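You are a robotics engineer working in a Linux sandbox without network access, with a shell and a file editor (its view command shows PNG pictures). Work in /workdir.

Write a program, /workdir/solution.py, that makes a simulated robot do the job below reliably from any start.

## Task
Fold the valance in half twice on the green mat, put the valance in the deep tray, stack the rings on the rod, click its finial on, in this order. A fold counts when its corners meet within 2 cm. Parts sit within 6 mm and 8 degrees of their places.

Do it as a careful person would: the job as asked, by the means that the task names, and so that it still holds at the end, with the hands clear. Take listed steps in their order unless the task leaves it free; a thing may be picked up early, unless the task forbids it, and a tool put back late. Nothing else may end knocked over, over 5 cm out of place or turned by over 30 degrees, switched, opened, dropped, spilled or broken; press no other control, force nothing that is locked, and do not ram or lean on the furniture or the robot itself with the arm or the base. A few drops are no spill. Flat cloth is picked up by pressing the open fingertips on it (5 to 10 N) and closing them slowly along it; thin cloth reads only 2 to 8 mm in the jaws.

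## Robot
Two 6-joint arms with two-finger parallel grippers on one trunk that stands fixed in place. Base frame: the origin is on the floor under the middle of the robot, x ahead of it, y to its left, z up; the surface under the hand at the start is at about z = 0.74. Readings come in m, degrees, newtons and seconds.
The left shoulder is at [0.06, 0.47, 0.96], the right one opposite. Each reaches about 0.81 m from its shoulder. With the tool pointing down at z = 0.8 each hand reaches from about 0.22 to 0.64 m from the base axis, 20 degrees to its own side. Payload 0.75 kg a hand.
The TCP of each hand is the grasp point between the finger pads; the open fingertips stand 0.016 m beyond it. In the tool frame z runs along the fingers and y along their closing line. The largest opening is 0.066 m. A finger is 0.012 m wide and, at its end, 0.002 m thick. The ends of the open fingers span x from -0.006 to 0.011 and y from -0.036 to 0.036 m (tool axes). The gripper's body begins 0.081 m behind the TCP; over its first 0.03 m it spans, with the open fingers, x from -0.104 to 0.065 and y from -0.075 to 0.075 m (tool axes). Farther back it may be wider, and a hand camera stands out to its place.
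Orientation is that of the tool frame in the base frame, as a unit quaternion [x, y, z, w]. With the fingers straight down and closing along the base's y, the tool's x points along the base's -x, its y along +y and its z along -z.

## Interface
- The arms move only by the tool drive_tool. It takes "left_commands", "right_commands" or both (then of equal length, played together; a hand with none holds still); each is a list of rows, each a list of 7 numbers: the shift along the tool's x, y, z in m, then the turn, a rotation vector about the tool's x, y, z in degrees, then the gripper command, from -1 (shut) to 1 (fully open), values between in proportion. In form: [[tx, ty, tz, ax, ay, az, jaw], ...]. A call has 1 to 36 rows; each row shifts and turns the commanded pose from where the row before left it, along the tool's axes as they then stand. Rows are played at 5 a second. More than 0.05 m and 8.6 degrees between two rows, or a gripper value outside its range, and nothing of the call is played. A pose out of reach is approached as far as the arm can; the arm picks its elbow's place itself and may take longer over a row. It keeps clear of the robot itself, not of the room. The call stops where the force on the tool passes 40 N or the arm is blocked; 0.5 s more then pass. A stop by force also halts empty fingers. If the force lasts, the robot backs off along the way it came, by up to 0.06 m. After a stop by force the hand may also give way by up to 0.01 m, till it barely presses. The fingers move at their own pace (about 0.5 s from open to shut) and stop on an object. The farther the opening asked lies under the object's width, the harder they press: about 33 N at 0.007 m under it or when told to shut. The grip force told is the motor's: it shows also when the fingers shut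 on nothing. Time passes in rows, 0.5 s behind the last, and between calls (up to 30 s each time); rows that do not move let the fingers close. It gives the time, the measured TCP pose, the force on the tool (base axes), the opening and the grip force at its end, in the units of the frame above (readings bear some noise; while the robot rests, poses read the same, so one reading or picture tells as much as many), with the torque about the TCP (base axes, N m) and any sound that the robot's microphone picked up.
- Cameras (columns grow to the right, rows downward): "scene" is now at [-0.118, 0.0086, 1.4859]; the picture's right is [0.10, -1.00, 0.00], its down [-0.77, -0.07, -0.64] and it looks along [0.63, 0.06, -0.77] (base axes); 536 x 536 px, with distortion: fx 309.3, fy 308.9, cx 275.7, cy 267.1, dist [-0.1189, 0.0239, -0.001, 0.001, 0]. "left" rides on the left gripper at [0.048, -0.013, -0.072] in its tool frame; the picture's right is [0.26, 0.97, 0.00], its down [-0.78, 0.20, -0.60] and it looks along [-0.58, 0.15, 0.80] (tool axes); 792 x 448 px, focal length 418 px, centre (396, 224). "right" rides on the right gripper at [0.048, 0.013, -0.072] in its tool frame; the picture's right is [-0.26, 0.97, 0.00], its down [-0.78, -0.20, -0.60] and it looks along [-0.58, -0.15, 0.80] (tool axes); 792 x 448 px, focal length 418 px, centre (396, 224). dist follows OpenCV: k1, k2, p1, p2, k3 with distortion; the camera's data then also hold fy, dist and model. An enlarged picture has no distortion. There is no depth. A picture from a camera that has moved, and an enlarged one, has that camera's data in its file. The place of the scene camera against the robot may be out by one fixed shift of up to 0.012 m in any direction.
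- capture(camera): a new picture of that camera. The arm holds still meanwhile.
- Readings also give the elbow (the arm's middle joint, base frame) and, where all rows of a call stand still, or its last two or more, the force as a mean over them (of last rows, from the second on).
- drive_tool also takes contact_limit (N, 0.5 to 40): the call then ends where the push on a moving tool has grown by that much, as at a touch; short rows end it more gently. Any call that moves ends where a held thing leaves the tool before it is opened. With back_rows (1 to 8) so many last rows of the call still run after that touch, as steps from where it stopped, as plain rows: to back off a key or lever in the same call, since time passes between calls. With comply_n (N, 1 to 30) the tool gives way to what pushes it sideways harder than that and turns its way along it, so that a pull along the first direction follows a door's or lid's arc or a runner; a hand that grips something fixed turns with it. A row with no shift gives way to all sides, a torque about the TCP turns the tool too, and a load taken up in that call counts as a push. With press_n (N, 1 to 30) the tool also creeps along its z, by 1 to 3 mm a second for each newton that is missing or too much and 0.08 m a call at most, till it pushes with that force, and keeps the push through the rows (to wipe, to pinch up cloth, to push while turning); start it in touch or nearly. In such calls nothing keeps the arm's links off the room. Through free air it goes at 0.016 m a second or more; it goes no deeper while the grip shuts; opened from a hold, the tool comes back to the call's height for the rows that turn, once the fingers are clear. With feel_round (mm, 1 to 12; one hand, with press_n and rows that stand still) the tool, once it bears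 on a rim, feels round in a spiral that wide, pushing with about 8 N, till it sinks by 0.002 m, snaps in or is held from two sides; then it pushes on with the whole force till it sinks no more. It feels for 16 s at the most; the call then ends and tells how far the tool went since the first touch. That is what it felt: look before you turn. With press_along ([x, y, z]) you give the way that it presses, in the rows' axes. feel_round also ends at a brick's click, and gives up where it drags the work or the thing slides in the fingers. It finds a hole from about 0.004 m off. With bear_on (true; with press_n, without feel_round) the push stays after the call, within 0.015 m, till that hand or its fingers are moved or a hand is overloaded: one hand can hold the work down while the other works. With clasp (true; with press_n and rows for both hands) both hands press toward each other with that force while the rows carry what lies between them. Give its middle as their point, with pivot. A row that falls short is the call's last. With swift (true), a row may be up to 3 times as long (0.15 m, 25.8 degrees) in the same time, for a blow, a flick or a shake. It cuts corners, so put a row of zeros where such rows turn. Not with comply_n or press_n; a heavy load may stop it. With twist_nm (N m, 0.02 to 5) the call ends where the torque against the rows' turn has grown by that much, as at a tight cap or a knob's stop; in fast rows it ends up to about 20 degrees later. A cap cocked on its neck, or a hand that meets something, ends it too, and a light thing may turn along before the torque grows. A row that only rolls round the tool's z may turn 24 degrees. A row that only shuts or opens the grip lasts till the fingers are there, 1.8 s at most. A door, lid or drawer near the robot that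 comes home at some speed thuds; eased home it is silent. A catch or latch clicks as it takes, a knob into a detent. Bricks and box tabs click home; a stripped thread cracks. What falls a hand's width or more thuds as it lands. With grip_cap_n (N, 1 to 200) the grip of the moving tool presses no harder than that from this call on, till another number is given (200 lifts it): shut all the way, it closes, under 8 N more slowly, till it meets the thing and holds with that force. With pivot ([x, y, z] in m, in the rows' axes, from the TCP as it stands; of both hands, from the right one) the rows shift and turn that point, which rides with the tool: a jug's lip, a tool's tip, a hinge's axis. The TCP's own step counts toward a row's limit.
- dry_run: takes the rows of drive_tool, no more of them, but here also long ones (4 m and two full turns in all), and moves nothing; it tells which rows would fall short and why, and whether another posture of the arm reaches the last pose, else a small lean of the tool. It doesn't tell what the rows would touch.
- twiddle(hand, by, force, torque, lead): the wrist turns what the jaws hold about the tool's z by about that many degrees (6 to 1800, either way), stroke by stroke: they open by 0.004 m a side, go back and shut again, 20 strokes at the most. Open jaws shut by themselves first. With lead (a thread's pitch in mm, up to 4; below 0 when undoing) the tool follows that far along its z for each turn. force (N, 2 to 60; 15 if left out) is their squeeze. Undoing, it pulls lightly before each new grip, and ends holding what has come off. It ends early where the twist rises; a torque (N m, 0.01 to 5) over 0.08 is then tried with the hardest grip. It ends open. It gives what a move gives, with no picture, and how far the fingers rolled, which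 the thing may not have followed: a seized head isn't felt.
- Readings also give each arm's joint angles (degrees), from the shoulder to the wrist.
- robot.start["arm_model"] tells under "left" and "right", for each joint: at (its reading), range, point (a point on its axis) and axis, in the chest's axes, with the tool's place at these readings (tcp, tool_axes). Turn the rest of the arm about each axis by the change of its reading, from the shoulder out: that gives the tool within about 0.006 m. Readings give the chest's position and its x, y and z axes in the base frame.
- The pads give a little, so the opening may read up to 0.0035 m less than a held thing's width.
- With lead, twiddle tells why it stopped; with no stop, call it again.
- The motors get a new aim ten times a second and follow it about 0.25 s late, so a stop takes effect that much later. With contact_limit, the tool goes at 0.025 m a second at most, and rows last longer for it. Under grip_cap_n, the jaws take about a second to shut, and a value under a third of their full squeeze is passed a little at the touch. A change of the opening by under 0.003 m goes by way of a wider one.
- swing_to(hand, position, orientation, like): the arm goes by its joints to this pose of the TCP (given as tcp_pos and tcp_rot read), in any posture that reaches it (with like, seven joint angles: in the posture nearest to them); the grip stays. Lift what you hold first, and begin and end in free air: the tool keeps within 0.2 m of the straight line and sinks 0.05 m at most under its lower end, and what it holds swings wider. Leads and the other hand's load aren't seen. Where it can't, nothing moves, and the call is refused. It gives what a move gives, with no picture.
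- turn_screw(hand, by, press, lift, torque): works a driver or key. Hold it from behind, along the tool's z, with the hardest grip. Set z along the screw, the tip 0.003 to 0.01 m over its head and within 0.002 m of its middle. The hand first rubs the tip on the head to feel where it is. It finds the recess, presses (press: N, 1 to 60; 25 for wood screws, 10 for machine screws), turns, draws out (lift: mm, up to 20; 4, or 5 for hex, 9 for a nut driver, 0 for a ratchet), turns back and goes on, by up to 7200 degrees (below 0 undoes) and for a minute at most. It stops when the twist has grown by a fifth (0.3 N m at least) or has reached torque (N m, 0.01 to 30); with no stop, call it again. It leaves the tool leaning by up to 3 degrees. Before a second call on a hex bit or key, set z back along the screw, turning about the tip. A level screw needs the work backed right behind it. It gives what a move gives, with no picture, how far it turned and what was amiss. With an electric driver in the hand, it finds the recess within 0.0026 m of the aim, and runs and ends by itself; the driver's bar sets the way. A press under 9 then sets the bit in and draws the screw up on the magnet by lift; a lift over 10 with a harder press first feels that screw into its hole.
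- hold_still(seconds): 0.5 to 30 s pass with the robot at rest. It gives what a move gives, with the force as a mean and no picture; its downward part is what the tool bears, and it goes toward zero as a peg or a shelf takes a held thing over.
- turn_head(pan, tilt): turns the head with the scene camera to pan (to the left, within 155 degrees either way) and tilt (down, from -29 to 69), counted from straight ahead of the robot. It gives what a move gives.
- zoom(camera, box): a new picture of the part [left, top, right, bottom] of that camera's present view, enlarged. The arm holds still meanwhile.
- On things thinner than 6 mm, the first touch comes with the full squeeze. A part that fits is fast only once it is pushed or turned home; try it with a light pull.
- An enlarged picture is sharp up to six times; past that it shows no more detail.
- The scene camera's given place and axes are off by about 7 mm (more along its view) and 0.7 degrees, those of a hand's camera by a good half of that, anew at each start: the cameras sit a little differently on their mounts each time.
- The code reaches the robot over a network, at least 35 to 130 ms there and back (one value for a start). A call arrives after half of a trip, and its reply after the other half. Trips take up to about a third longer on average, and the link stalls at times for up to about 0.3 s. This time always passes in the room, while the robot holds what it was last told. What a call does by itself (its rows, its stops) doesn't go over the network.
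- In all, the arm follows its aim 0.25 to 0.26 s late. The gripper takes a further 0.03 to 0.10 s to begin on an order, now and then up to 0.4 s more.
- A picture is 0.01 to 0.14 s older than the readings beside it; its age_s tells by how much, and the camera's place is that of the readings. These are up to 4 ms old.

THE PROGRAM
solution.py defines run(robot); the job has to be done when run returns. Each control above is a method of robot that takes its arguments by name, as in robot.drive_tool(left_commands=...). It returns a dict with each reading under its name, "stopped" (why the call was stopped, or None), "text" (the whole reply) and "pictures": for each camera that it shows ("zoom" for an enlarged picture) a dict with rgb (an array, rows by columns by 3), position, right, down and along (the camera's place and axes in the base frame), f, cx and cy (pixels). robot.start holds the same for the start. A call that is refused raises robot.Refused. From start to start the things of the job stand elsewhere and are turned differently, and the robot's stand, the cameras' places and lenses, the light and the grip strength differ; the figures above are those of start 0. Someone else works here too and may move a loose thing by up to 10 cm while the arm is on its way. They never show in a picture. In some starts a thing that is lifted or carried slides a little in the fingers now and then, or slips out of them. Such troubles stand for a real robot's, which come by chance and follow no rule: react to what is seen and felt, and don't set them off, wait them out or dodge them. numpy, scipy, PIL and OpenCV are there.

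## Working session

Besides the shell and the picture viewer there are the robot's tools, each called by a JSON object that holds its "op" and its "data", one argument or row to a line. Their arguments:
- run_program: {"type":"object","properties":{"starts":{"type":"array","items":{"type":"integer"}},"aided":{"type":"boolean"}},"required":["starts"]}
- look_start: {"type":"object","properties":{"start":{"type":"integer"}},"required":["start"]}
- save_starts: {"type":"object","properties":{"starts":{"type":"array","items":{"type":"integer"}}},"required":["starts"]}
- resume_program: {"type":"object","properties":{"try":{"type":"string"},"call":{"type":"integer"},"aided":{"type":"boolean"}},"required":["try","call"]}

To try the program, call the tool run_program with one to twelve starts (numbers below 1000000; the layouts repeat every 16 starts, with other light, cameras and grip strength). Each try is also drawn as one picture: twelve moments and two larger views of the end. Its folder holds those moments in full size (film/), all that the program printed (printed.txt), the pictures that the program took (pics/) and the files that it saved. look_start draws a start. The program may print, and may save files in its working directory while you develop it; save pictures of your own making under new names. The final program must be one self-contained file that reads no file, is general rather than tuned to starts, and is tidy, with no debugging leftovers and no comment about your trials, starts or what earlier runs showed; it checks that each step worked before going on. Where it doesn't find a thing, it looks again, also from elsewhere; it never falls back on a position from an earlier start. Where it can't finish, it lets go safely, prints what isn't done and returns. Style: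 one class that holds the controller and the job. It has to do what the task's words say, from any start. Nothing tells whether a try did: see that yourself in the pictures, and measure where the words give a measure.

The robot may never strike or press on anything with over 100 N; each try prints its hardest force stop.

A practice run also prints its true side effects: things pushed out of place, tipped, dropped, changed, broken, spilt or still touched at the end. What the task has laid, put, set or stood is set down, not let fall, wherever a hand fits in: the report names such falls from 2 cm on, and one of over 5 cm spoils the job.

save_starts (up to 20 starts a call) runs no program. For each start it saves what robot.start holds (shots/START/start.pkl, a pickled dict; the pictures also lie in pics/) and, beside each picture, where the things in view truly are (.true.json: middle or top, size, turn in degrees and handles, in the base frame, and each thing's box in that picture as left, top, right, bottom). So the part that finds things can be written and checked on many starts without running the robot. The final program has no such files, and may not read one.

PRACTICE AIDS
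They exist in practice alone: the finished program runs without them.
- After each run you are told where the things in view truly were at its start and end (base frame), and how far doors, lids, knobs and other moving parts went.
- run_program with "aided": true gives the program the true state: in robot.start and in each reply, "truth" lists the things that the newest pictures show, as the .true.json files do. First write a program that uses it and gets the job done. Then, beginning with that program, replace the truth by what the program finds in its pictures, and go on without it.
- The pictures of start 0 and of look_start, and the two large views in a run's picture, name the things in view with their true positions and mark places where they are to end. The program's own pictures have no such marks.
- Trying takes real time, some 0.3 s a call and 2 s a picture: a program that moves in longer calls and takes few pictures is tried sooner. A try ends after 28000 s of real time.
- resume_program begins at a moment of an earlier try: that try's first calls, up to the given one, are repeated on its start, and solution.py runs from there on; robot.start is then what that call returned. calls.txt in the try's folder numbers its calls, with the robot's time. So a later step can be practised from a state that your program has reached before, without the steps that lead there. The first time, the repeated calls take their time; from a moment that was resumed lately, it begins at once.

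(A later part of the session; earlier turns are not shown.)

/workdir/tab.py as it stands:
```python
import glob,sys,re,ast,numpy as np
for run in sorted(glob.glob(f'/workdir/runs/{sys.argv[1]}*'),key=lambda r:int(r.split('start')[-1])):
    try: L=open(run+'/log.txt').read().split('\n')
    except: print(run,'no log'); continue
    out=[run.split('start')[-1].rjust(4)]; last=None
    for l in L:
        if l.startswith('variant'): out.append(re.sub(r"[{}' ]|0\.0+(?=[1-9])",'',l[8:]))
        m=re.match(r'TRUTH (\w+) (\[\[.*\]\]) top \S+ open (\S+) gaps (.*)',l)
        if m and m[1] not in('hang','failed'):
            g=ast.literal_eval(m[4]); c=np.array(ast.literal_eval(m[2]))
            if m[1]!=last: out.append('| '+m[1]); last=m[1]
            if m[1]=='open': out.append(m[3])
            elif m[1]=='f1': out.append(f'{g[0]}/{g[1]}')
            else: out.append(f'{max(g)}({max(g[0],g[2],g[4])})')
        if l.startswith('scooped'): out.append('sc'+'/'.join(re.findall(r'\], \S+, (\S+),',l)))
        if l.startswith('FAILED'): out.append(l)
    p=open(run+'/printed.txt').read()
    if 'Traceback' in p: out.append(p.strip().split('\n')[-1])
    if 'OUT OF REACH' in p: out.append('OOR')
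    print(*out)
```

{"op": "run_program", "data": {
  "starts": [2,3,4,5,6,7,8,9,10,11,12,13],
  "aided": true
}}

```text
start 2: the program ran to its end; ended at 210 s after 116 calls; force stops 0; side effects: none; picture: runs/053_start2/film.png
truly, at the start (base frame, m): valance middle [0.434, 0.012, 0.746], its own corners [[0.379, -0.011, 0.742], [0.331, -0.234, 0.745], [0.425, 0.038, 0.754], [0.553, 0.255, 0.742]], 60% lying open; green mat top [0.612, 0.019, 0.74], turned -90.0 degrees; order tray top [0.403, -0.368, 0.745], turned -88.0 degrees; curtain ring rod middle [0.515, 0.31, 0.785], turned -90.0 degrees; curtain ring middle [0.314, 0.296, 0.75], turned 159.0 degrees; curtain ring middle [0.361, 0.484, 0.745], turned -103.0 degrees; curtain ring middle [0.489, 0.515, 0.745], turned -98.0 degrees; curtain ring middle [0.4, 0.371, 0.75], turned 6.0 degrees; curtain ring middle [0.564, 0.398, 0.745], turned 35.0 degrees; ball finial middle [0.256, 0.357, 0.76], turned 80.0 degrees; curtain ring tray middle [0.333, 0.324, 0.744], turned -88.0 degrees; deep tray middle [0.403, -0.368, 0.755], turned -88.0 degrees
truly, at the end (base frame, m): valance middle [0.4, -0.389, 0.752], its own corners [[0.29, -0.342, 0.746], [0.274, -0.33, 0.754], [0.279, -0.313, 0.756], [0.282, -0.322, 0.768]], 25% lying open; green mat top [0.612, 0.019, 0.74], turned -90.0 degrees; order tray top [0.403, -0.369, 0.745], turned -88.0 degrees; curtain ring rod middle [0.515, 0.31, 0.785], turned -90.0 degrees; curtain ring middle [0.314, 0.296, 0.75], turned 159.0 degrees; curtain ring middle [0.361, 0.484, 0.745], turned -103.0 degrees; curtain ring middle [0.489, 0.515, 0.745], turned -98.0 degrees; curtain ring middle [0.4, 0.371, 0.75], turned 6.0 degrees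; curtain ring middle [0.564, 0.398, 0.745], turned 35.0 degrees; ball finial middle [0.256, 0.357, 0.76], turned 80.0 degrees; curtain ring tray middle [0.333, 0.324, 0.744], turned -88.0 degrees; deep tray middle [0.403, -0.369, 0.755], turned -88.0 degrees; bobbin case middle [0.35, -0.62, 0.747], turned -90.0 degrees; hem guide middle [0.275, -0.664, 0.748], turned -90.0 degrees; bobbin cover middle [0.445, -0.625, 0.758], turned -90.0 degrees; wound bobbin middle [0.35, -0.69, 0.746], turned -90.0 degrees

start 3: the program ran to its end; ended at 238 s after 130 calls; force stops 0; side effects: none; picture: runs/053_start3/film.png
truly, at the start (base frame, m): valance middle [0.434, 0.011, 0.746], its own corners [[0.379, -0.011, 0.742], [0.331, -0.235, 0.745], [0.425, 0.037, 0.754], [0.553, 0.255, 0.742]], 60% lying open; green mat top [0.612, 0.019, 0.74], turned -90.0 degrees; order tray top [0.405, -0.377, 0.745], turned -94.0 degrees; curtain ring rod middle [0.578, 0.329, 0.785], turned 2.0 degrees; curtain ring middle [0.475, 0.334, 0.745], turned -103.0 degrees; curtain ring middle [0.293, 0.354, 0.75], turned -135.0 degrees; curtain ring middle [0.377, 0.345, 0.75], turned 83.0 degrees; curtain ring middle [0.345, 0.507, 0.745], turned -121.0 degrees; curtain ring middle [0.486, 0.406, 0.745], turned -55.0 degrees; ball finial middle [0.347, 0.269, 0.76], turned -165.0 degrees; curtain ring tray middle [0.328, 0.318, 0.744], turned -85.0 degrees; deep tray middle [0.405, -0.377, 0.755], turned -94.0 degrees
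truly, at the end (base frame, m): valance middle [0.401, -0.39, 0.751], its own corners [[0.288, -0.312, 0.746], [0.284, -0.308, 0.748], [0.287, -0.296, 0.746], [0.294, -0.308, 0.752]], 26% lying open; green mat top [0.612, 0.019, 0.74], turned -90.0 degrees; order tray top [0.406, -0.378, 0.745], turned -95.0 degrees; curtain ring rod middle [0.578, 0.329, 0.785], turned 2.0 degrees; curtain ring middle [0.475, 0.334, 0.745], turned -103.0 degrees; curtain ring middle [0.293, 0.354, 0.75], turned -135.0 degrees; curtain ring middle [0.377, 0.345, 0.75], turned 83.0 degrees; curtain ring middle [0.345, 0.507, 0.745], turned -121.0 degrees; curtain ring middle [0.486, 0.406, 0.745], turned -55.0 degrees; ball finial middle [0.347, 0.269, 0.76], turned -165.0 degrees; curtain ring tray middle [0.328, 0.318, 0.744], turned -85.0 degrees; deep tray middle [0.406, -0.378, 0.755], turned -95.0 degrees; bobbin case middle [0.35, -0.62, 0.747], turned -90.0 degrees; hem guide middle [0.275, -0.664, 0.748], turned -90.0 degrees; bobbin cover middle [0.445, -0.625, 0.758], turned -90.0 degrees; wound bobbin middle [0.35, -0.69, 0.746], turned -90.0 degrees

start 4: the program ran to its end; ended at 158 s after 89 calls; force stops 0; side effects: cafe curtain is still touched; picture: runs/053_start4/film.png
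truly, at the start (base frame, m): valance middle [0.434, 0.011, 0.746], its own corners [[0.379, -0.011, 0.742], [0.331, -0.235, 0.745], [0.425, 0.037, 0.754], [0.553, 0.255, 0.742]], 60% lying open; green mat top [0.612, 0.019, 0.74], turned -90.0 degrees; curtain ring rod middle [0.509, 0.308, 0.785], turned -93.0 degrees; curtain ring middle [0.266, 0.476, 0.745], turned 109.0 degrees; curtain ring middle [0.514, 0.398, 0.745], turned -169.0 degrees; curtain ring middle [0.595, 0.374, 0.745], turned -69.0 degrees; curtain ring middle [0.309, 0.332, 0.75], turned -82.0 degrees; curtain ring middle [0.349, 0.44, 0.745], turned 33.0 degrees; ball finial middle [0.427, 0.483, 0.755], turned 74.0 degrees; curtain ring tray middle [0.319, 0.312, 0.744], turned -89.0 degrees
truly, at the end (base frame, m): valance middle [0.379, -0.133, 0.753], its own corners [[0.282, -0.067, 0.746], [0.272, -0.048, 0.746], [0.254, -0.067, 0.747], [0.252, -0.086, 0.752]], 24% lying open; green mat top [0.612, 0.019, 0.74], turned -90.0 degrees; curtain ring rod middle [0.509, 0.308, 0.785], turned -93.0 degrees; curtain ring middle [0.266, 0.476, 0.745], turned 109.0 degrees; curtain ring middle [0.514, 0.398, 0.745], turned -169.0 degrees; curtain ring middle [0.595, 0.374, 0.745], turned -69.0 degrees; curtain ring middle [0.309, 0.332, 0.75], turned -82.0 degrees; ball finial middle [0.427, 0.483, 0.755], turned 74.0 degrees; deep tray middle [0.379, -0.137, 0.755], turned -91.0 degrees; thread guide post middle [0.51, -0.62, 0.766], turned -90.0 degrees; bobbin cover middle [0.445, -0.625, 0.758], turned -90.0 degrees; bobbin case middle [0.35, -0.62, 0.747], turned -90.0 degrees
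OUT OF REACH 86

start 5: the program ran to its end; ended at 234 s after 127 calls; force stops 0; side effects: none; picture: runs/053_start5/film.png
truly, at the start (base frame, m): valance middle [0.434, 0.011, 0.746], its own corners [[0.379, -0.011, 0.742], [0.331, -0.235, 0.745], [0.425, 0.037, 0.754], [0.553, 0.255, 0.742]], 60% lying open; green mat top [0.612, 0.019, 0.74], turned -90.0 degrees; order tray top [0.449, -0.38, 0.745], turned -82.0 degrees; curtain ring rod middle [0.546, 0.359, 0.785], turned -87.0 degrees; curtain ring middle [0.371, 0.455, 0.745], turned -77.0 degrees; curtain ring middle [0.284, 0.34, 0.75], turned -44.0 degrees; curtain ring middle [0.39, 0.335, 0.75], turned -100.0 degrees; curtain ring middle [0.304, 0.263, 0.75], turned -14.0 degrees; curtain ring middle [0.316, 0.565, 0.745], turned -18.0 degrees; ball finial middle [0.418, 0.263, 0.76], turned -94.0 degrees; curtain ring tray middle [0.349, 0.303, 0.744], turned -94.0 degrees; deep tray middle [0.449, -0.38, 0.755], turned -82.0 degrees
truly, at the end (base frame, m): valance middle [0.445, -0.398, 0.752], its own corners [[0.33, -0.36, 0.746], [0.314, -0.353, 0.749], [0.313, -0.335, 0.746], [0.316, -0.345, 0.752]], 25% lying open; green mat top [0.612, 0.019, 0.74], turned -90.0 degrees; order tray top [0.448, -0.38, 0.745], turned -83.0 degrees; curtain ring rod middle [0.546, 0.359, 0.785], turned -87.0 degrees; curtain ring middle [0.371, 0.455, 0.745], turned -77.0 degrees; curtain ring middle [0.284, 0.34, 0.75], turned -44.0 degrees; curtain ring middle [0.39, 0.335, 0.75], turned -100.0 degrees; curtain ring middle [0.304, 0.263, 0.75], turned -14.0 degrees; curtain ring middle [0.316, 0.565, 0.745], turned -18.0 degrees; ball finial middle [0.418, 0.263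, 0.76], turned -94.0 degrees; curtain ring tray middle [0.349, 0.303, 0.744], turned -94.0 degrees; bobbin case middle [0.35, -0.62, 0.747], turned -90.0 degrees; hem guide middle [0.275, -0.664, 0.748], turned -90.0 degrees; deep tray middle [0.448, -0.38, 0.755], turned -83.0 degrees; bobbin cover middle [0.445, -0.625, 0.758], turned -90.0 degrees; wound bobbin middle [0.35, -0.69, 0.746], turned -90.0 degrees

start 6: the program ran to its end; ended at 234 s after 130 calls; force stops 0; side effects: none; picture: runs/053_start6/film.png
truly, at the start (base frame, m): valance middle [0.483, 0.112, 0.746], its own corners [[0.429, 0.089, 0.742], [0.381, -0.134, 0.745], [0.475, 0.138, 0.754], [0.603, 0.356, 0.742]], 60% lying open; green mat top [0.662, 0.119, 0.74], turned -90.0 degrees; order tray top [0.496, -0.274, 0.745], turned -95.0 degrees; curtain ring rod middle [0.617, 0.416, 0.785], turned -116.0 degrees; curtain ring middle [0.31, 0.45, 0.75], turned -90.0 degrees; curtain ring middle [0.484, 0.541, 0.745], turned -103.0 degrees; curtain ring middle [0.311, 0.38, 0.75], turned -69.0 degrees; curtain ring middle [0.363, 0.548, 0.745], turned -85.0 degrees; curtain ring middle [0.575, 0.513, 0.745], turned 91.0 degrees; ball finial middle [0.436, 0.362, 0.76], turned -115.0 degrees; curtain ring tray middle [0.38, 0.415, 0.744], turned -90.0 degrees; deep tray middle [0.496, -0.274, 0.755], turned -95.0 degrees
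truly, at the end (base frame, m): valance middle [0.477, -0.269, 0.751], its own corners [[0.376, -0.179, 0.746], [0.375, -0.185, 0.75], [0.367, -0.173, 0.746], [0.353, -0.213, 0.746]], 26% lying open; green mat top [0.662, 0.119, 0.74], turned -90.0 degrees; order tray top [0.493, -0.271, 0.745], turned -95.0 degrees; curtain ring rod middle [0.617, 0.416, 0.785], turned -116.0 degrees; curtain ring middle [0.31, 0.45, 0.75], turned -90.0 degrees; curtain ring middle [0.484, 0.541, 0.745], turned -103.0 degrees; curtain ring middle [0.311, 0.38, 0.75], turned -69.0 degrees; curtain ring middle [0.363, 0.548, 0.745], turned -85.0 degrees; curtain ring middle [0.575, 0.513, 0.745], turned 91.0 degrees; ball finial middle [0.436, 0.362, 0.76], turned -115.0 degrees; hem guide middle [0.325, -0.564, 0.748], turned -90.0 degrees; curtain ring tray middle [0.38, 0.415, 0.744], turned -90.0 degrees; bobbin case middle [0.4, -0.52, 0.747], turned -90.0 degrees; wound bobbin middle [0.4, -0.59, 0.746], turned -90.0 degrees; guide thumb nut middle [0.32, -0.655, 0.745], turned -90.0 degrees; bobbin cover middle [0.495, -0.525, 0.758], turned -90.0 degrees

start 7: the program ran to its end; ended at 173 s after 108 calls; force stops 0; side effects: none; picture: runs/053_start7/film.png
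truly, at the start (base frame, m): valance middle [0.484, 0.061, 0.746], its own corners [[0.429, 0.039, 0.742], [0.381, -0.185, 0.745], [0.475, 0.087, 0.754], [0.603, 0.305, 0.742]], 60% lying open; green mat top [0.662, 0.069, 0.74], turned -90.0 degrees; order tray top [0.481, -0.342, 0.745], turned -92.0 degrees; curtain ring rod middle [0.572, 0.378, 0.785], turned -83.0 degrees; curtain ring middle [0.331, 0.412, 0.75], turned -101.0 degrees; curtain ring middle [0.531, 0.566, 0.745], turned -132.0 degrees; curtain ring middle [0.535, 0.462, 0.745], turned -94.0 degrees; curtain ring middle [0.406, 0.329, 0.75], turned 119.0 degrees; curtain ring middle [0.435, 0.403, 0.75], turned 25.0 degrees; ball finial middle [0.68, 0.358, 0.755], turned -26.0 degrees; curtain ring tray middle [0.381, 0.369, 0.744], turned -101.0 degrees; deep tray middle [0.481, -0.342, 0.755], turned -92.0 degrees
truly, at the end (base frame, m): valance middle [0.455, 0.122, 0.751], its own corners [[0.278, 0.172, 0.741], [0.496, 0.039, 0.741], [0.459, 0.133, 0.741], [0.291, 0.197, 0.749]], 30% lying open; green mat top [0.662, 0.069, 0.74], turned -90.0 degrees; order tray top [0.432, -0.114, 0.745], turned -90.0 degrees; curtain ring rod middle [0.572, 0.378, 0.785], turned -83.0 degrees; curtain ring middle [0.331, 0.412, 0.75], turned -101.0 degrees; curtain ring middle [0.406, 0.329, 0.75], turned 119.0 degrees; ball finial middle [0.68, 0.358, 0.755], turned -26.0 degrees; deep tray middle [0.432, -0.114, 0.755], turned -90.0 degrees; curtain ring tray middle [0.381, 0.369, 0.744], turned -101.0 degrees
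OUT OF REACH 98
OUT OF REACH 101
OUT OF REACH 102
OUT OF REACH 103
OUT OF REACH 104

start 8: the program ran to its end; ended at 61 s after 43 calls; force stops 0; side effects: none; picture: runs/053_start8/film.png
truly, at the start (base frame, m): valance middle [0.434, 0.011, 0.746], its own corners [[0.379, -0.011, 0.742], [0.331, -0.235, 0.745], [0.425, 0.037, 0.754], [0.553, 0.255, 0.742]], 60% lying open; green mat top [0.612, 0.019, 0.74], turned -90.0 degrees; order tray top [0.408, -0.383, 0.745], turned -94.0 degrees; curtain ring rod middle [0.54, 0.323, 0.785], turned 154.0 degrees; curtain ring middle [0.257, 0.482, 0.745], turned 117.0 degrees; curtain ring middle [0.287, 0.323, 0.75], turned -134.0 degrees; curtain ring middle [0.357, 0.378, 0.75], turned -92.0 degrees; curtain ring middle [0.295, 0.394, 0.75], turned -119.0 degrees; curtain ring middle [0.587, 0.468, 0.745], turned -23.0 degrees; ball finial middle [0.404, 0.302, 0.76], turned -78.0 degrees; curtain ring tray middle [0.354, 0.343, 0.744], turned -92.0 degrees; deep tray middle [0.408, -0.383, 0.755], turned -94.0 degrees
truly, at the end (base frame, m): valance middle [0.516, 0.04, 0.742], its own corners [[0.269, -0.125, 0.741], [0.744, -0.126, 0.742], [0.674, 0.201, 0.744], [0.294, 0.221, 0.742]], 91% lying open; green mat top [0.612, 0.019, 0.74], turned -90.0 degrees; order tray top [0.408, -0.383, 0.745], turned -94.0 degrees; curtain ring rod middle [0.54, 0.323, 0.785], turned 154.0 degrees; curtain ring middle [0.257, 0.482, 0.745], turned 117.0 degrees; curtain ring middle [0.287, 0.323, 0.75], turned -134.0 degrees; curtain ring middle [0.357, 0.378, 0.75], turned -92.0 degrees; curtain ring middle [0.295, 0.394, 0.75], turned -119.0 degrees; curtain ring middle [0.587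, 0.468, 0.745], turned -23.0 degrees; ball finial middle [0.404, 0.302, 0.76], turned -78.0 degrees; curtain ring tray middle [0.354, 0.343, 0.744], turned -92.0 degrees; deep tray middle [0.408, -0.383, 0.755], turned -94.0 degrees; bobbin case middle [0.35, -0.62, 0.747], turned -90.0 degrees; hem guide middle [0.275, -0.664, 0.748], turned -90.0 degrees; bobbin cover middle [0.445, -0.625, 0.758], turned -90.0 degrees; wound bobbin middle [0.35, -0.69, 0.746], turned -90.0 degrees

start 9: the program ran to its end; ended at 234 s after 130 calls; force stops 0; side effects: none; picture: runs/053_start9/film.png
truly, at the start (base frame, m): valance middle [0.434, 0.012, 0.746], its own corners [[0.379, -0.011, 0.742], [0.331, -0.234, 0.745], [0.425, 0.038, 0.754], [0.553, 0.255, 0.742]], 60% lying open; green mat top [0.612, 0.019, 0.74], turned -90.0 degrees; order tray top [0.433, -0.38, 0.745], turned -98.0 degrees; curtain ring rod middle [0.514, 0.314, 0.785], turned -89.0 degrees; curtain ring middle [0.412, 0.452, 0.745], turned -120.0 degrees; curtain ring middle [0.328, 0.283, 0.75], turned 123.0 degrees; curtain ring middle [0.358, 0.569, 0.745], turned 171.0 degrees; curtain ring middle [0.52, 0.408, 0.745], turned -6.0 degrees; curtain ring middle [0.613, 0.26, 0.745], turned -108.0 degrees; ball finial middle [0.257, 0.308, 0.76], turned -91.0 degrees; curtain ring tray middle [0.341, 0.322, 0.744], turned -94.0 degrees; deep tray middle [0.433, -0.38, 0.755], turned -98.0 degrees
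truly, at the end (base frame, m): valance middle [0.425, -0.395, 0.753], its own corners [[0.318, -0.345, 0.746], [0.31, -0.328, 0.749], [0.318, -0.294, 0.746], [0.32, -0.306, 0.75]], 25% lying open; green mat top [0.612, 0.019, 0.74], turned -90.0 degrees; order tray top [0.43, -0.379, 0.745], turned -99.0 degrees; curtain ring rod middle [0.514, 0.314, 0.785], turned -89.0 degrees; curtain ring middle [0.412, 0.452, 0.745], turned -120.0 degrees; curtain ring middle [0.328, 0.283, 0.75], turned 123.0 degrees; curtain ring middle [0.358, 0.569, 0.745], turned 171.0 degrees; curtain ring middle [0.52, 0.408, 0.745], turned -6.0 degrees; curtain ring middle [0.613, 0.26, 0.745], turned -108.0 degrees; ball finial middle [0.257, 0.308, 0.76], turned -91.0 degrees; curtain ring tray middle [0.341, 0.322, 0.744], turned -94.0 degrees; deep tray middle [0.43, -0.379, 0.755], turned -99.0 degrees; bobbin case middle [0.35, -0.62, 0.747], turned -90.0 degrees; hem guide middle [0.275, -0.664, 0.748], turned -90.0 degrees; bobbin cover middle [0.445, -0.625, 0.758], turned -90.0 degrees; wound bobbin middle [0.35, -0.69, 0.746], turned -90.0 degrees

start 10: the program ran to its end; ended at 235 s after 127 calls; force stops 0; side effects: none; picture: runs/053_start10/film.png
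truly, at the start (base frame, m): valance middle [0.433, 0.112, 0.746], its own corners [[0.379, 0.089, 0.742], [0.331, -0.134, 0.745], [0.425, 0.138, 0.754], [0.553, 0.355, 0.742]], 60% lying open; green mat top [0.612, 0.119, 0.74], turned -90.0 degrees; order tray top [0.423, -0.28, 0.745], turned -83.0 degrees; curtain ring rod middle [0.515, 0.41, 0.785], turned -90.0 degrees; curtain ring middle [0.393, 0.452, 0.75], turned -167.0 degrees; curtain ring middle [0.272, 0.369, 0.75], turned -84.0 degrees; curtain ring middle [0.336, 0.447, 0.75], turned -84.0 degrees; curtain ring middle [0.271, 0.567, 0.745], turned 139.0 degrees; curtain ring middle [0.544, 0.495, 0.745], turned -46.0 degrees; ball finial middle [0.446, 0.615, 0.755], turned -19.0 degrees; curtain ring tray middle [0.338, 0.412, 0.744], turned -84.0 degrees; deep tray middle [0.423, -0.28, 0.755], turned -83.0 degrees
truly, at the end (base frame, m): valance middle [0.419, -0.295, 0.75], its own corners [[0.298, -0.223, 0.746], [0.294, -0.233, 0.747], [0.289, -0.226, 0.748], [0.295, -0.236, 0.754]], 25% lying open; green mat top [0.612, 0.119, 0.74], turned -90.0 degrees; order tray top [0.419, -0.282, 0.745], turned -84.0 degrees; curtain ring rod middle [0.515, 0.41, 0.785], turned -90.0 degrees; curtain ring middle [0.393, 0.452, 0.75], turned -167.0 degrees; curtain ring middle [0.272, 0.369, 0.75], turned -84.0 degrees; curtain ring middle [0.336, 0.447, 0.75], turned -84.0 degrees; curtain ring middle [0.271, 0.567, 0.745], turned 139.0 degrees; curtain ring middle [0.544, 0.495, 0.745], turned -46.0 degrees; ball finial middle [0.446, 0.615, 0.755], turned -19.0 degrees; hem guide middle [0.275, -0.564, 0.748], turned -90.0 degrees; curtain ring tray middle [0.338, 0.412, 0.744], turned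 -84.0 degrees; bobbin case middle [0.35, -0.52, 0.747], turned -90.0 degrees; wound bobbin middle [0.35, -0.59, 0.746], turned -90.0 degrees; bobbin cover middle [0.445, -0.525, 0.758], turned -90.0 degrees; guide thumb nut middle [0.27, -0.655, 0.745], turned -90.0 degrees

start 11: the program ran to its end; ended at 241 s after 123 calls; force stops 0; side effects: none; picture: runs/053_start11/film.png
truly, at the start (base frame, m): valance middle [0.434, 0.011, 0.746], its own corners [[0.379, -0.011, 0.742], [0.331, -0.235, 0.745], [0.425, 0.037, 0.754], [0.553, 0.255, 0.742]], 60% lying open; green mat top [0.612, 0.019, 0.74], turned -90.0 degrees; order tray top [0.428, -0.372, 0.745], turned -94.0 degrees; curtain ring rod middle [0.569, 0.324, 0.785], turned 2.0 degrees; curtain ring middle [0.308, 0.503, 0.745], turned 86.0 degrees; curtain ring middle [0.259, 0.285, 0.75], turned -83.0 degrees; curtain ring middle [0.252, 0.367, 0.75], turned 97.0 degrees; curtain ring middle [0.482, 0.349, 0.745], turned 53.0 degrees; curtain ring middle [0.546, 0.498, 0.745], turned -42.0 degrees; ball finial middle [0.325, 0.295, 0.76], turned -115.0 degrees; curtain ring tray middle [0.324, 0.329, 0.744], turned -83.0 degrees; deep tray middle [0.428, -0.372, 0.755], turned -94.0 degrees
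truly, at the end (base frame, m): valance middle [0.428, -0.385, 0.751], its own corners [[0.33, -0.291, 0.746], [0.318, -0.302, 0.747], [0.327, -0.279, 0.746], [0.326, -0.288, 0.753]], 26% lying open; green mat top [0.612, 0.019, 0.74], turned -90.0 degrees; order tray top [0.427, -0.373, 0.745], turned -95.0 degrees; curtain ring rod middle [0.569, 0.324, 0.785], turned 2.0 degrees; curtain ring middle [0.308, 0.503, 0.745], turned 86.0 degrees; curtain ring middle [0.259, 0.285, 0.75], turned -83.0 degrees; curtain ring middle [0.252, 0.367, 0.75], turned 97.0 degrees; curtain ring middle [0.482, 0.349, 0.745], turned 53.0 degrees; curtain ring middle [0.546, 0.498, 0.745], turned -42.0 degrees; ball finial middle [0.325, 0.295, 0.76], turned -115.0 degrees; curtain ring tray middle [0.324, 0.329, 0.744], turned -83.0 degrees; deep tray middle [0.427, -0.373, 0.755], turned -95.0 degrees; bobbin case middle [0.35, -0.62, 0.747], turned -90.0 degrees; hem guide middle [0.275, -0.664, 0.748], turned -90.0 degrees; bobbin cover middle [0.445, -0.625, 0.758], turned -90.0 degrees; wound bobbin middle [0.35, -0.69, 0.746], turned -90.0 degrees

start 12: the program ran to its end; ended at 233 s after 133 calls; force stops 0; side effects: none; picture: runs/053_start12/film.png
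truly, at the start (base frame, m): valance middle [0.434, 0.011, 0.746], its own corners [[0.379, -0.011, 0.742], [0.331, -0.235, 0.745], [0.425, 0.037, 0.754], [0.553, 0.255, 0.742]], 60% lying open; green mat top [0.612, 0.019, 0.74], turned -90.0 degrees; order tray top [0.443, -0.374, 0.745], turned -93.0 degrees; curtain ring rod middle [0.564, 0.403, 0.785], turned -23.0 degrees; curtain ring middle [0.34, 0.377, 0.75], turned -72.0 degrees; curtain ring middle [0.371, 0.544, 0.745], turned -168.0 degrees; curtain ring middle [0.493, 0.271, 0.745], turned -88.0 degrees; curtain ring middle [0.276, 0.366, 0.75], turned 33.0 degrees; curtain ring middle [0.32, 0.465, 0.745], turned 135.0 degrees; ball finial middle [0.408, 0.304, 0.76], turned -81.0 degrees; curtain ring tray middle [0.331, 0.327, 0.744], turned -81.0 degrees
truly, at the end (base frame, m): valance middle [0.433, -0.39, 0.752], its own corners [[0.305, -0.328, 0.746], [0.315, -0.321, 0.748], [0.315, -0.302, 0.746], [0.32, -0.314, 0.752]], 26% lying open; green mat top [0.612, 0.019, 0.74], turned -90.0 degrees; order tray top [0.44, -0.375, 0.745], turned -92.0 degrees; curtain ring rod middle [0.564, 0.403, 0.785], turned -23.0 degrees; curtain ring middle [0.34, 0.377, 0.75], turned -72.0 degrees; curtain ring middle [0.371, 0.544, 0.745], turned -168.0 degrees; curtain ring middle [0.493, 0.271, 0.745], turned -88.0 degrees; curtain ring middle [0.276, 0.366, 0.75], turned 33.0 degrees; curtain ring middle [0.32, 0.465, 0.745], turned 135.0 degrees; ball finial middle [0.408, 0.304, 0.76], turned -81.0 degrees; curtain ring tray middle [0.331, 0.327, 0.744], turned -81.0 degrees; deep tray middle [0.44, -0.375, 0.755], turned -92.0 degrees; bobbin case middle [0.35, -0.62, 0.747], turned -90.0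 degrees; hem guide middle [0.275, -0.664, 0.748], turned -90.0 degrees; bobbin cover middle [0.445, -0.625, 0.758], turned -90.0 degrees; wound bobbin middle [0.35, -0.69, 0.746], turned -90.0 degrees

start 13: the program ran to its end; ended at 44 s after 36 calls; force stops 0; side effects: cafe curtain is still touched; picture: runs/053_start13/film.png
truly, at the start (base frame, m): valance middle [0.434, 0.111, 0.746], its own corners [[0.379, 0.089, 0.742], [0.331, -0.135, 0.745], [0.425, 0.137, 0.754], [0.553, 0.355, 0.742]], 60% lying open; green mat top [0.612, 0.119, 0.74], turned -90.0 degrees; order tray top [0.385, -0.279, 0.745], turned -94.0 degrees; curtain ring rod middle [0.517, 0.483, 0.785], turned -1.0 degrees; curtain ring middle [0.392, 0.601, 0.745], turned 141.0 degrees; curtain ring middle [0.273, 0.375, 0.75], turned -85.0 degrees; curtain ring middle [0.422, 0.373, 0.75], turned 163.0 degrees; curtain ring middle [0.622, 0.487, 0.745], turned -118.0 degrees; curtain ring middle [0.531, 0.391, 0.745], turned -131.0 degrees; ball finial middle [0.282, 0.552, 0.755], turned -98.0 degrees; curtain ring tray middle [0.34, 0.415, 0.744], turned -85.0 degrees; deep tray middle [0.385, -0.279, 0.755], turned -94.0 degrees
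truly, at the end (base frame, m): valance middle [0.521, 0.037, 0.744], its own corners [[0.279, -0.135, 0.746], [0.727, -0.118, 0.759], [0.698, 0.203, 0.742], [0.294, 0.212, 0.744]], 88% lying open; green mat top [0.612, 0.119, 0.74], turned -90.0 degrees; order tray top [0.385, -0.279, 0.745], turned -94.0 degrees; curtain ring rod middle [0.517, 0.483, 0.785], turned -1.0 degrees; curtain ring middle [0.392, 0.601, 0.745], turned 141.0 degrees; curtain ring middle [0.273, 0.375, 0.75], turned -85.0 degrees; curtain ring middle [0.422, 0.373, 0.75], turned 163.0 degrees; curtain ring middle [0.531, 0.391, 0.745], turned -131.0 degrees; ball finial middle [0.282, 0.552, 0.755], turned -98.0 degrees; deep tray middle [0.385, -0.279, 0.755], turned -94.0 degrees; curtain ring tray middle [0.34, 0.415, 0.744], turned -85.0 degrees
OUT OF REACH 33
```

```bash
cd /workdir; python3 tab.py 053; for s in 4 7 13; do echo == $s; grep -E 'TEXT|STOP|FAILED' runs/053_start$s/log.txt | cut -c1-330 | grep -v 'held thing' | head -8; done
```

```text
   2 d1:15,d2:15,h:0.0 | open 0.6 0.97 | f1 15/16 | f2 29(22) 29(22) 28(21) sc2.7/4.9 | in 33(33) | home 33(33)
   3 d1:15,d2:15,h:0.0 | open 0.6 0.98 | f1 15/19 | f2 17(8) 16(8) 15(8) sc3.5/2.9 | in 20(13) | home 22(13) 18(15) 16(16)
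   4 t1:9,left:5,h:0.0 | open 0.6 0.98 | f1 11/30 | f2 53(33) sc2.4/4.9 FAILED Slipped() OOR
   5 t1:9,d1:15,d2:15,left:5 | open 0.6 1.0 | f1 13/17 | f2 27(27) 28(28) 27(27) sc2.4/7.9 | in 30(30) | home 30(30) 31(31) 30(30)
   6  | open 0.6 0.94 | f1 15/27 | f2 20(20) 20(20) 20(20) sc9.9/6.2 | in 44(22) | home 44(21) 42(11) 42(15)
   7 t1:9,d1:15,d2:15,left:5 | open 0.6 0.98 | f1 20/9 | f2 245(245) 249(247) 259(255) sc0.0/0.2 FAILED Slipped() OOR
   8 t1:9,d1:15,d2:15,left:5 | open 0.6 0.91 FAILED Failed('no flap')
   9 t1:9,left:5,h:0.0 | open 0.6 0.93 | f1 11/16 | f2 31(31) 31(31) 31(31) sc3.6/4.4 | in 49(49) | home 49(49) 50(50) 51(51)
  10  | open 0.6 0.93 | f1 12/29 | f2 29(19) 27(20) 27(20) sc3.7/5.9 | in 18(11) | home 19(12) 16(12) 16(11)
  11 d1:15,d2:15,h:0.0 | open 0.6 0.93 | f1 13/15 | f2 21(18) 23(16) 24(15) sc2.4/4.2 | in 25(25) | home 25(25) 25(25)
  12  | open 0.6 0.99 | f1 14/16 | f2 13(8) 14(8) 12(8) sc3.6/3.4 | in 25(25) | home 25(25) 27(27) 28(28)
  13 t1:9,left:5,h:0.0 | open 0.6 FAILED Slipped() OOR
== 4
STOP #86 t=157 l n=15 at [ 287.1 -205.1   27.2] err [ 4.8  6.4 10.2] [ 3.4 -0.4  0.2] F [-0.8, 0.6, 0.8] gap 2.4 14.1  
STOP #86 t=157 r n=15 at [ 475.2 -204.2   19.6] err [-0.8  7.3  2.6] [ 0.7 -0.3  0.7] F [2.4, 3.1, 1.2] gap 3.2 12.4  
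    TEXT ["left hand out of reach, approached as far as the arm can: row 15 (row 15: the arm would meet the robot's body; short by 0.011 m and 4.0 degrees)"]
FAILED Slipped()
== 7
STOP #98 t=166 l n=23 at [297.2  83.2 122.7] err [-6.  45.  17.6] [-2.3 -2.2 14.5] F [0.6, -2.5, -0.2] gap 33.0 0.1  stopped in row 23 (left hand): the arm was blocked (arm near the other arm); the commanded pose is now the measured one
STOP #98 t=166 r n=23 at [509.5   4.2 122.9] err [-33.2 -52.9  17.8] [-5.1 10.4  2.7] F [3.1, 2.3, -1.2] gap 33.4 0.0  stopped in row 23 (left hand): the arm was blocked (arm near the other arm); the commanded pose is now the measured one
    TEXT ['left hand out of reach, approached as far as the arm can: row 23 (row 23: the arm would meet the other arm; short by 0.012 m and 4.0 degrees)', 'right hand out of reach, approached as far as the arm can: row 23 (row 23: the arm would meet the other arm; short by 0.02 m and 4.0 degrees)']
STOP #101 t=169 l n=3 at [301.   59.4  77. ] err [-2.3 21.2 41.9] [-1.2 -1.2  7. ] F [-1.3, 2.4, 0.1] gap 33.0 0.0 {'grip_cap_n': 200} 
STOP #101 t=169 r n=3 at [532.1  39.6  67.8] err [-10.5 -17.4  32.7] [-1.6  3.7  0.9] F [-1.6, -2.3, 1.7] gap 33.4 0.1 {'grip_cap_n': 200} 
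    TEXT ['left hand out of reach, approached as far as the arm can: row 2 (row 2: the arm would meet the other arm; short by 0.013 m and 2.0 degrees)']
STOP #102 t=170 l n=8 at [301.2  59.   77.1] err [-2.  20.8 72. ] [-1.2 -1.3  7. ] F [-0.4, 2.9, 0.3] gap 33.0 0.0  
STOP #102 t=170 r n=8 at [534.9  41.7  70.5] err [ -7.7 -15.4  65.4] [-1.   3.2  0.6] F [-1.7, -3.4, 0.5] gap 33.4 0.1  
== 13
STOP #33 t=44 l n=26 at [700.3 175.8  22.2] err [ 0.3 -1.7  2.2] [-0.2 -0.3 -0.1] F [-4.3, 2.2, 0.7] gap 2.5 8.3  
STOP #33 t=44 r n=26 at [ 700.  -104.7   30.4] err [ 0.   2.8 10.4] [-0.2 -0.1  0.1] F [-0.8, 0.2, 0.8] gap 2.5 8.2  
    TEXT ['right hand out of reach, approached as far as the arm can: row 26 (row 26: joint 2 at its end (1 is at the shoulder); short by 0.006 m and 1.0 degrees)']
FAILED Slipped()
```

```bash
cd /workdir; for s in 2 3 4 5 6 7 8 9 10 11 12 13; do d=runs/053_start$s; echo $s $(stat -c %y $d/ck_cal.pkl | cut -c12-19) $(stat -c %y $d/log.txt | cut -c12-19) $(stat -c %y $d/film.png | cut -c12-19); done; head -5 runs/053_start3/calls.txt; python3 - <<'E'
import glob,cv2,numpy as np
rows=[]
for s in (2,3,4,5,6,7,9,10,11,12):
    fs=sorted(glob.glob(f'runs/053_start{s}/s*_cloth.png'))
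    fs=[fs[i] for i in (1,2,3)]
    ims=[cv2.resize(cv2.imread(f),(310,310),interpolation=cv2.INTER_AREA) for f in fs]
    cv2.putText(ims[0],str(s),(4,18),0,0.7,(0,255,255),2)
    rows.append(np.hstack(ims))
cv2.imwrite('v/t.png',np.vstack([np.hstack(rows[i:i+2]) for i in range(0,10,2)]))
E
```

```text
2 22:22:06 22:29:36 00:00:00
3 22:22:00 22:30:53 00:00:00
4 22:22:01 22:28:01 00:00:00
5 22:21:32 22:30:56 00:00:00
6 22:22:07 22:30:30 00:00:00
7 22:22:03 22:27:48 00:00:00
8 22:21:35 22:24:00 00:00:00
9 22:22:07 22:30:34 00:00:00
10 22:21:29 22:30:59 00:00:00
11 22:21:30 22:31:20 00:00:00
12 22:21:32 22:30:45 00:00:00
13 22:21:33 22:23:26 00:00:00
1 0.8 s swing_to
2 1.6 s swing_to
3 3.4 s drive_tool
4 3.5 s capture
5 3.7 s capture
```

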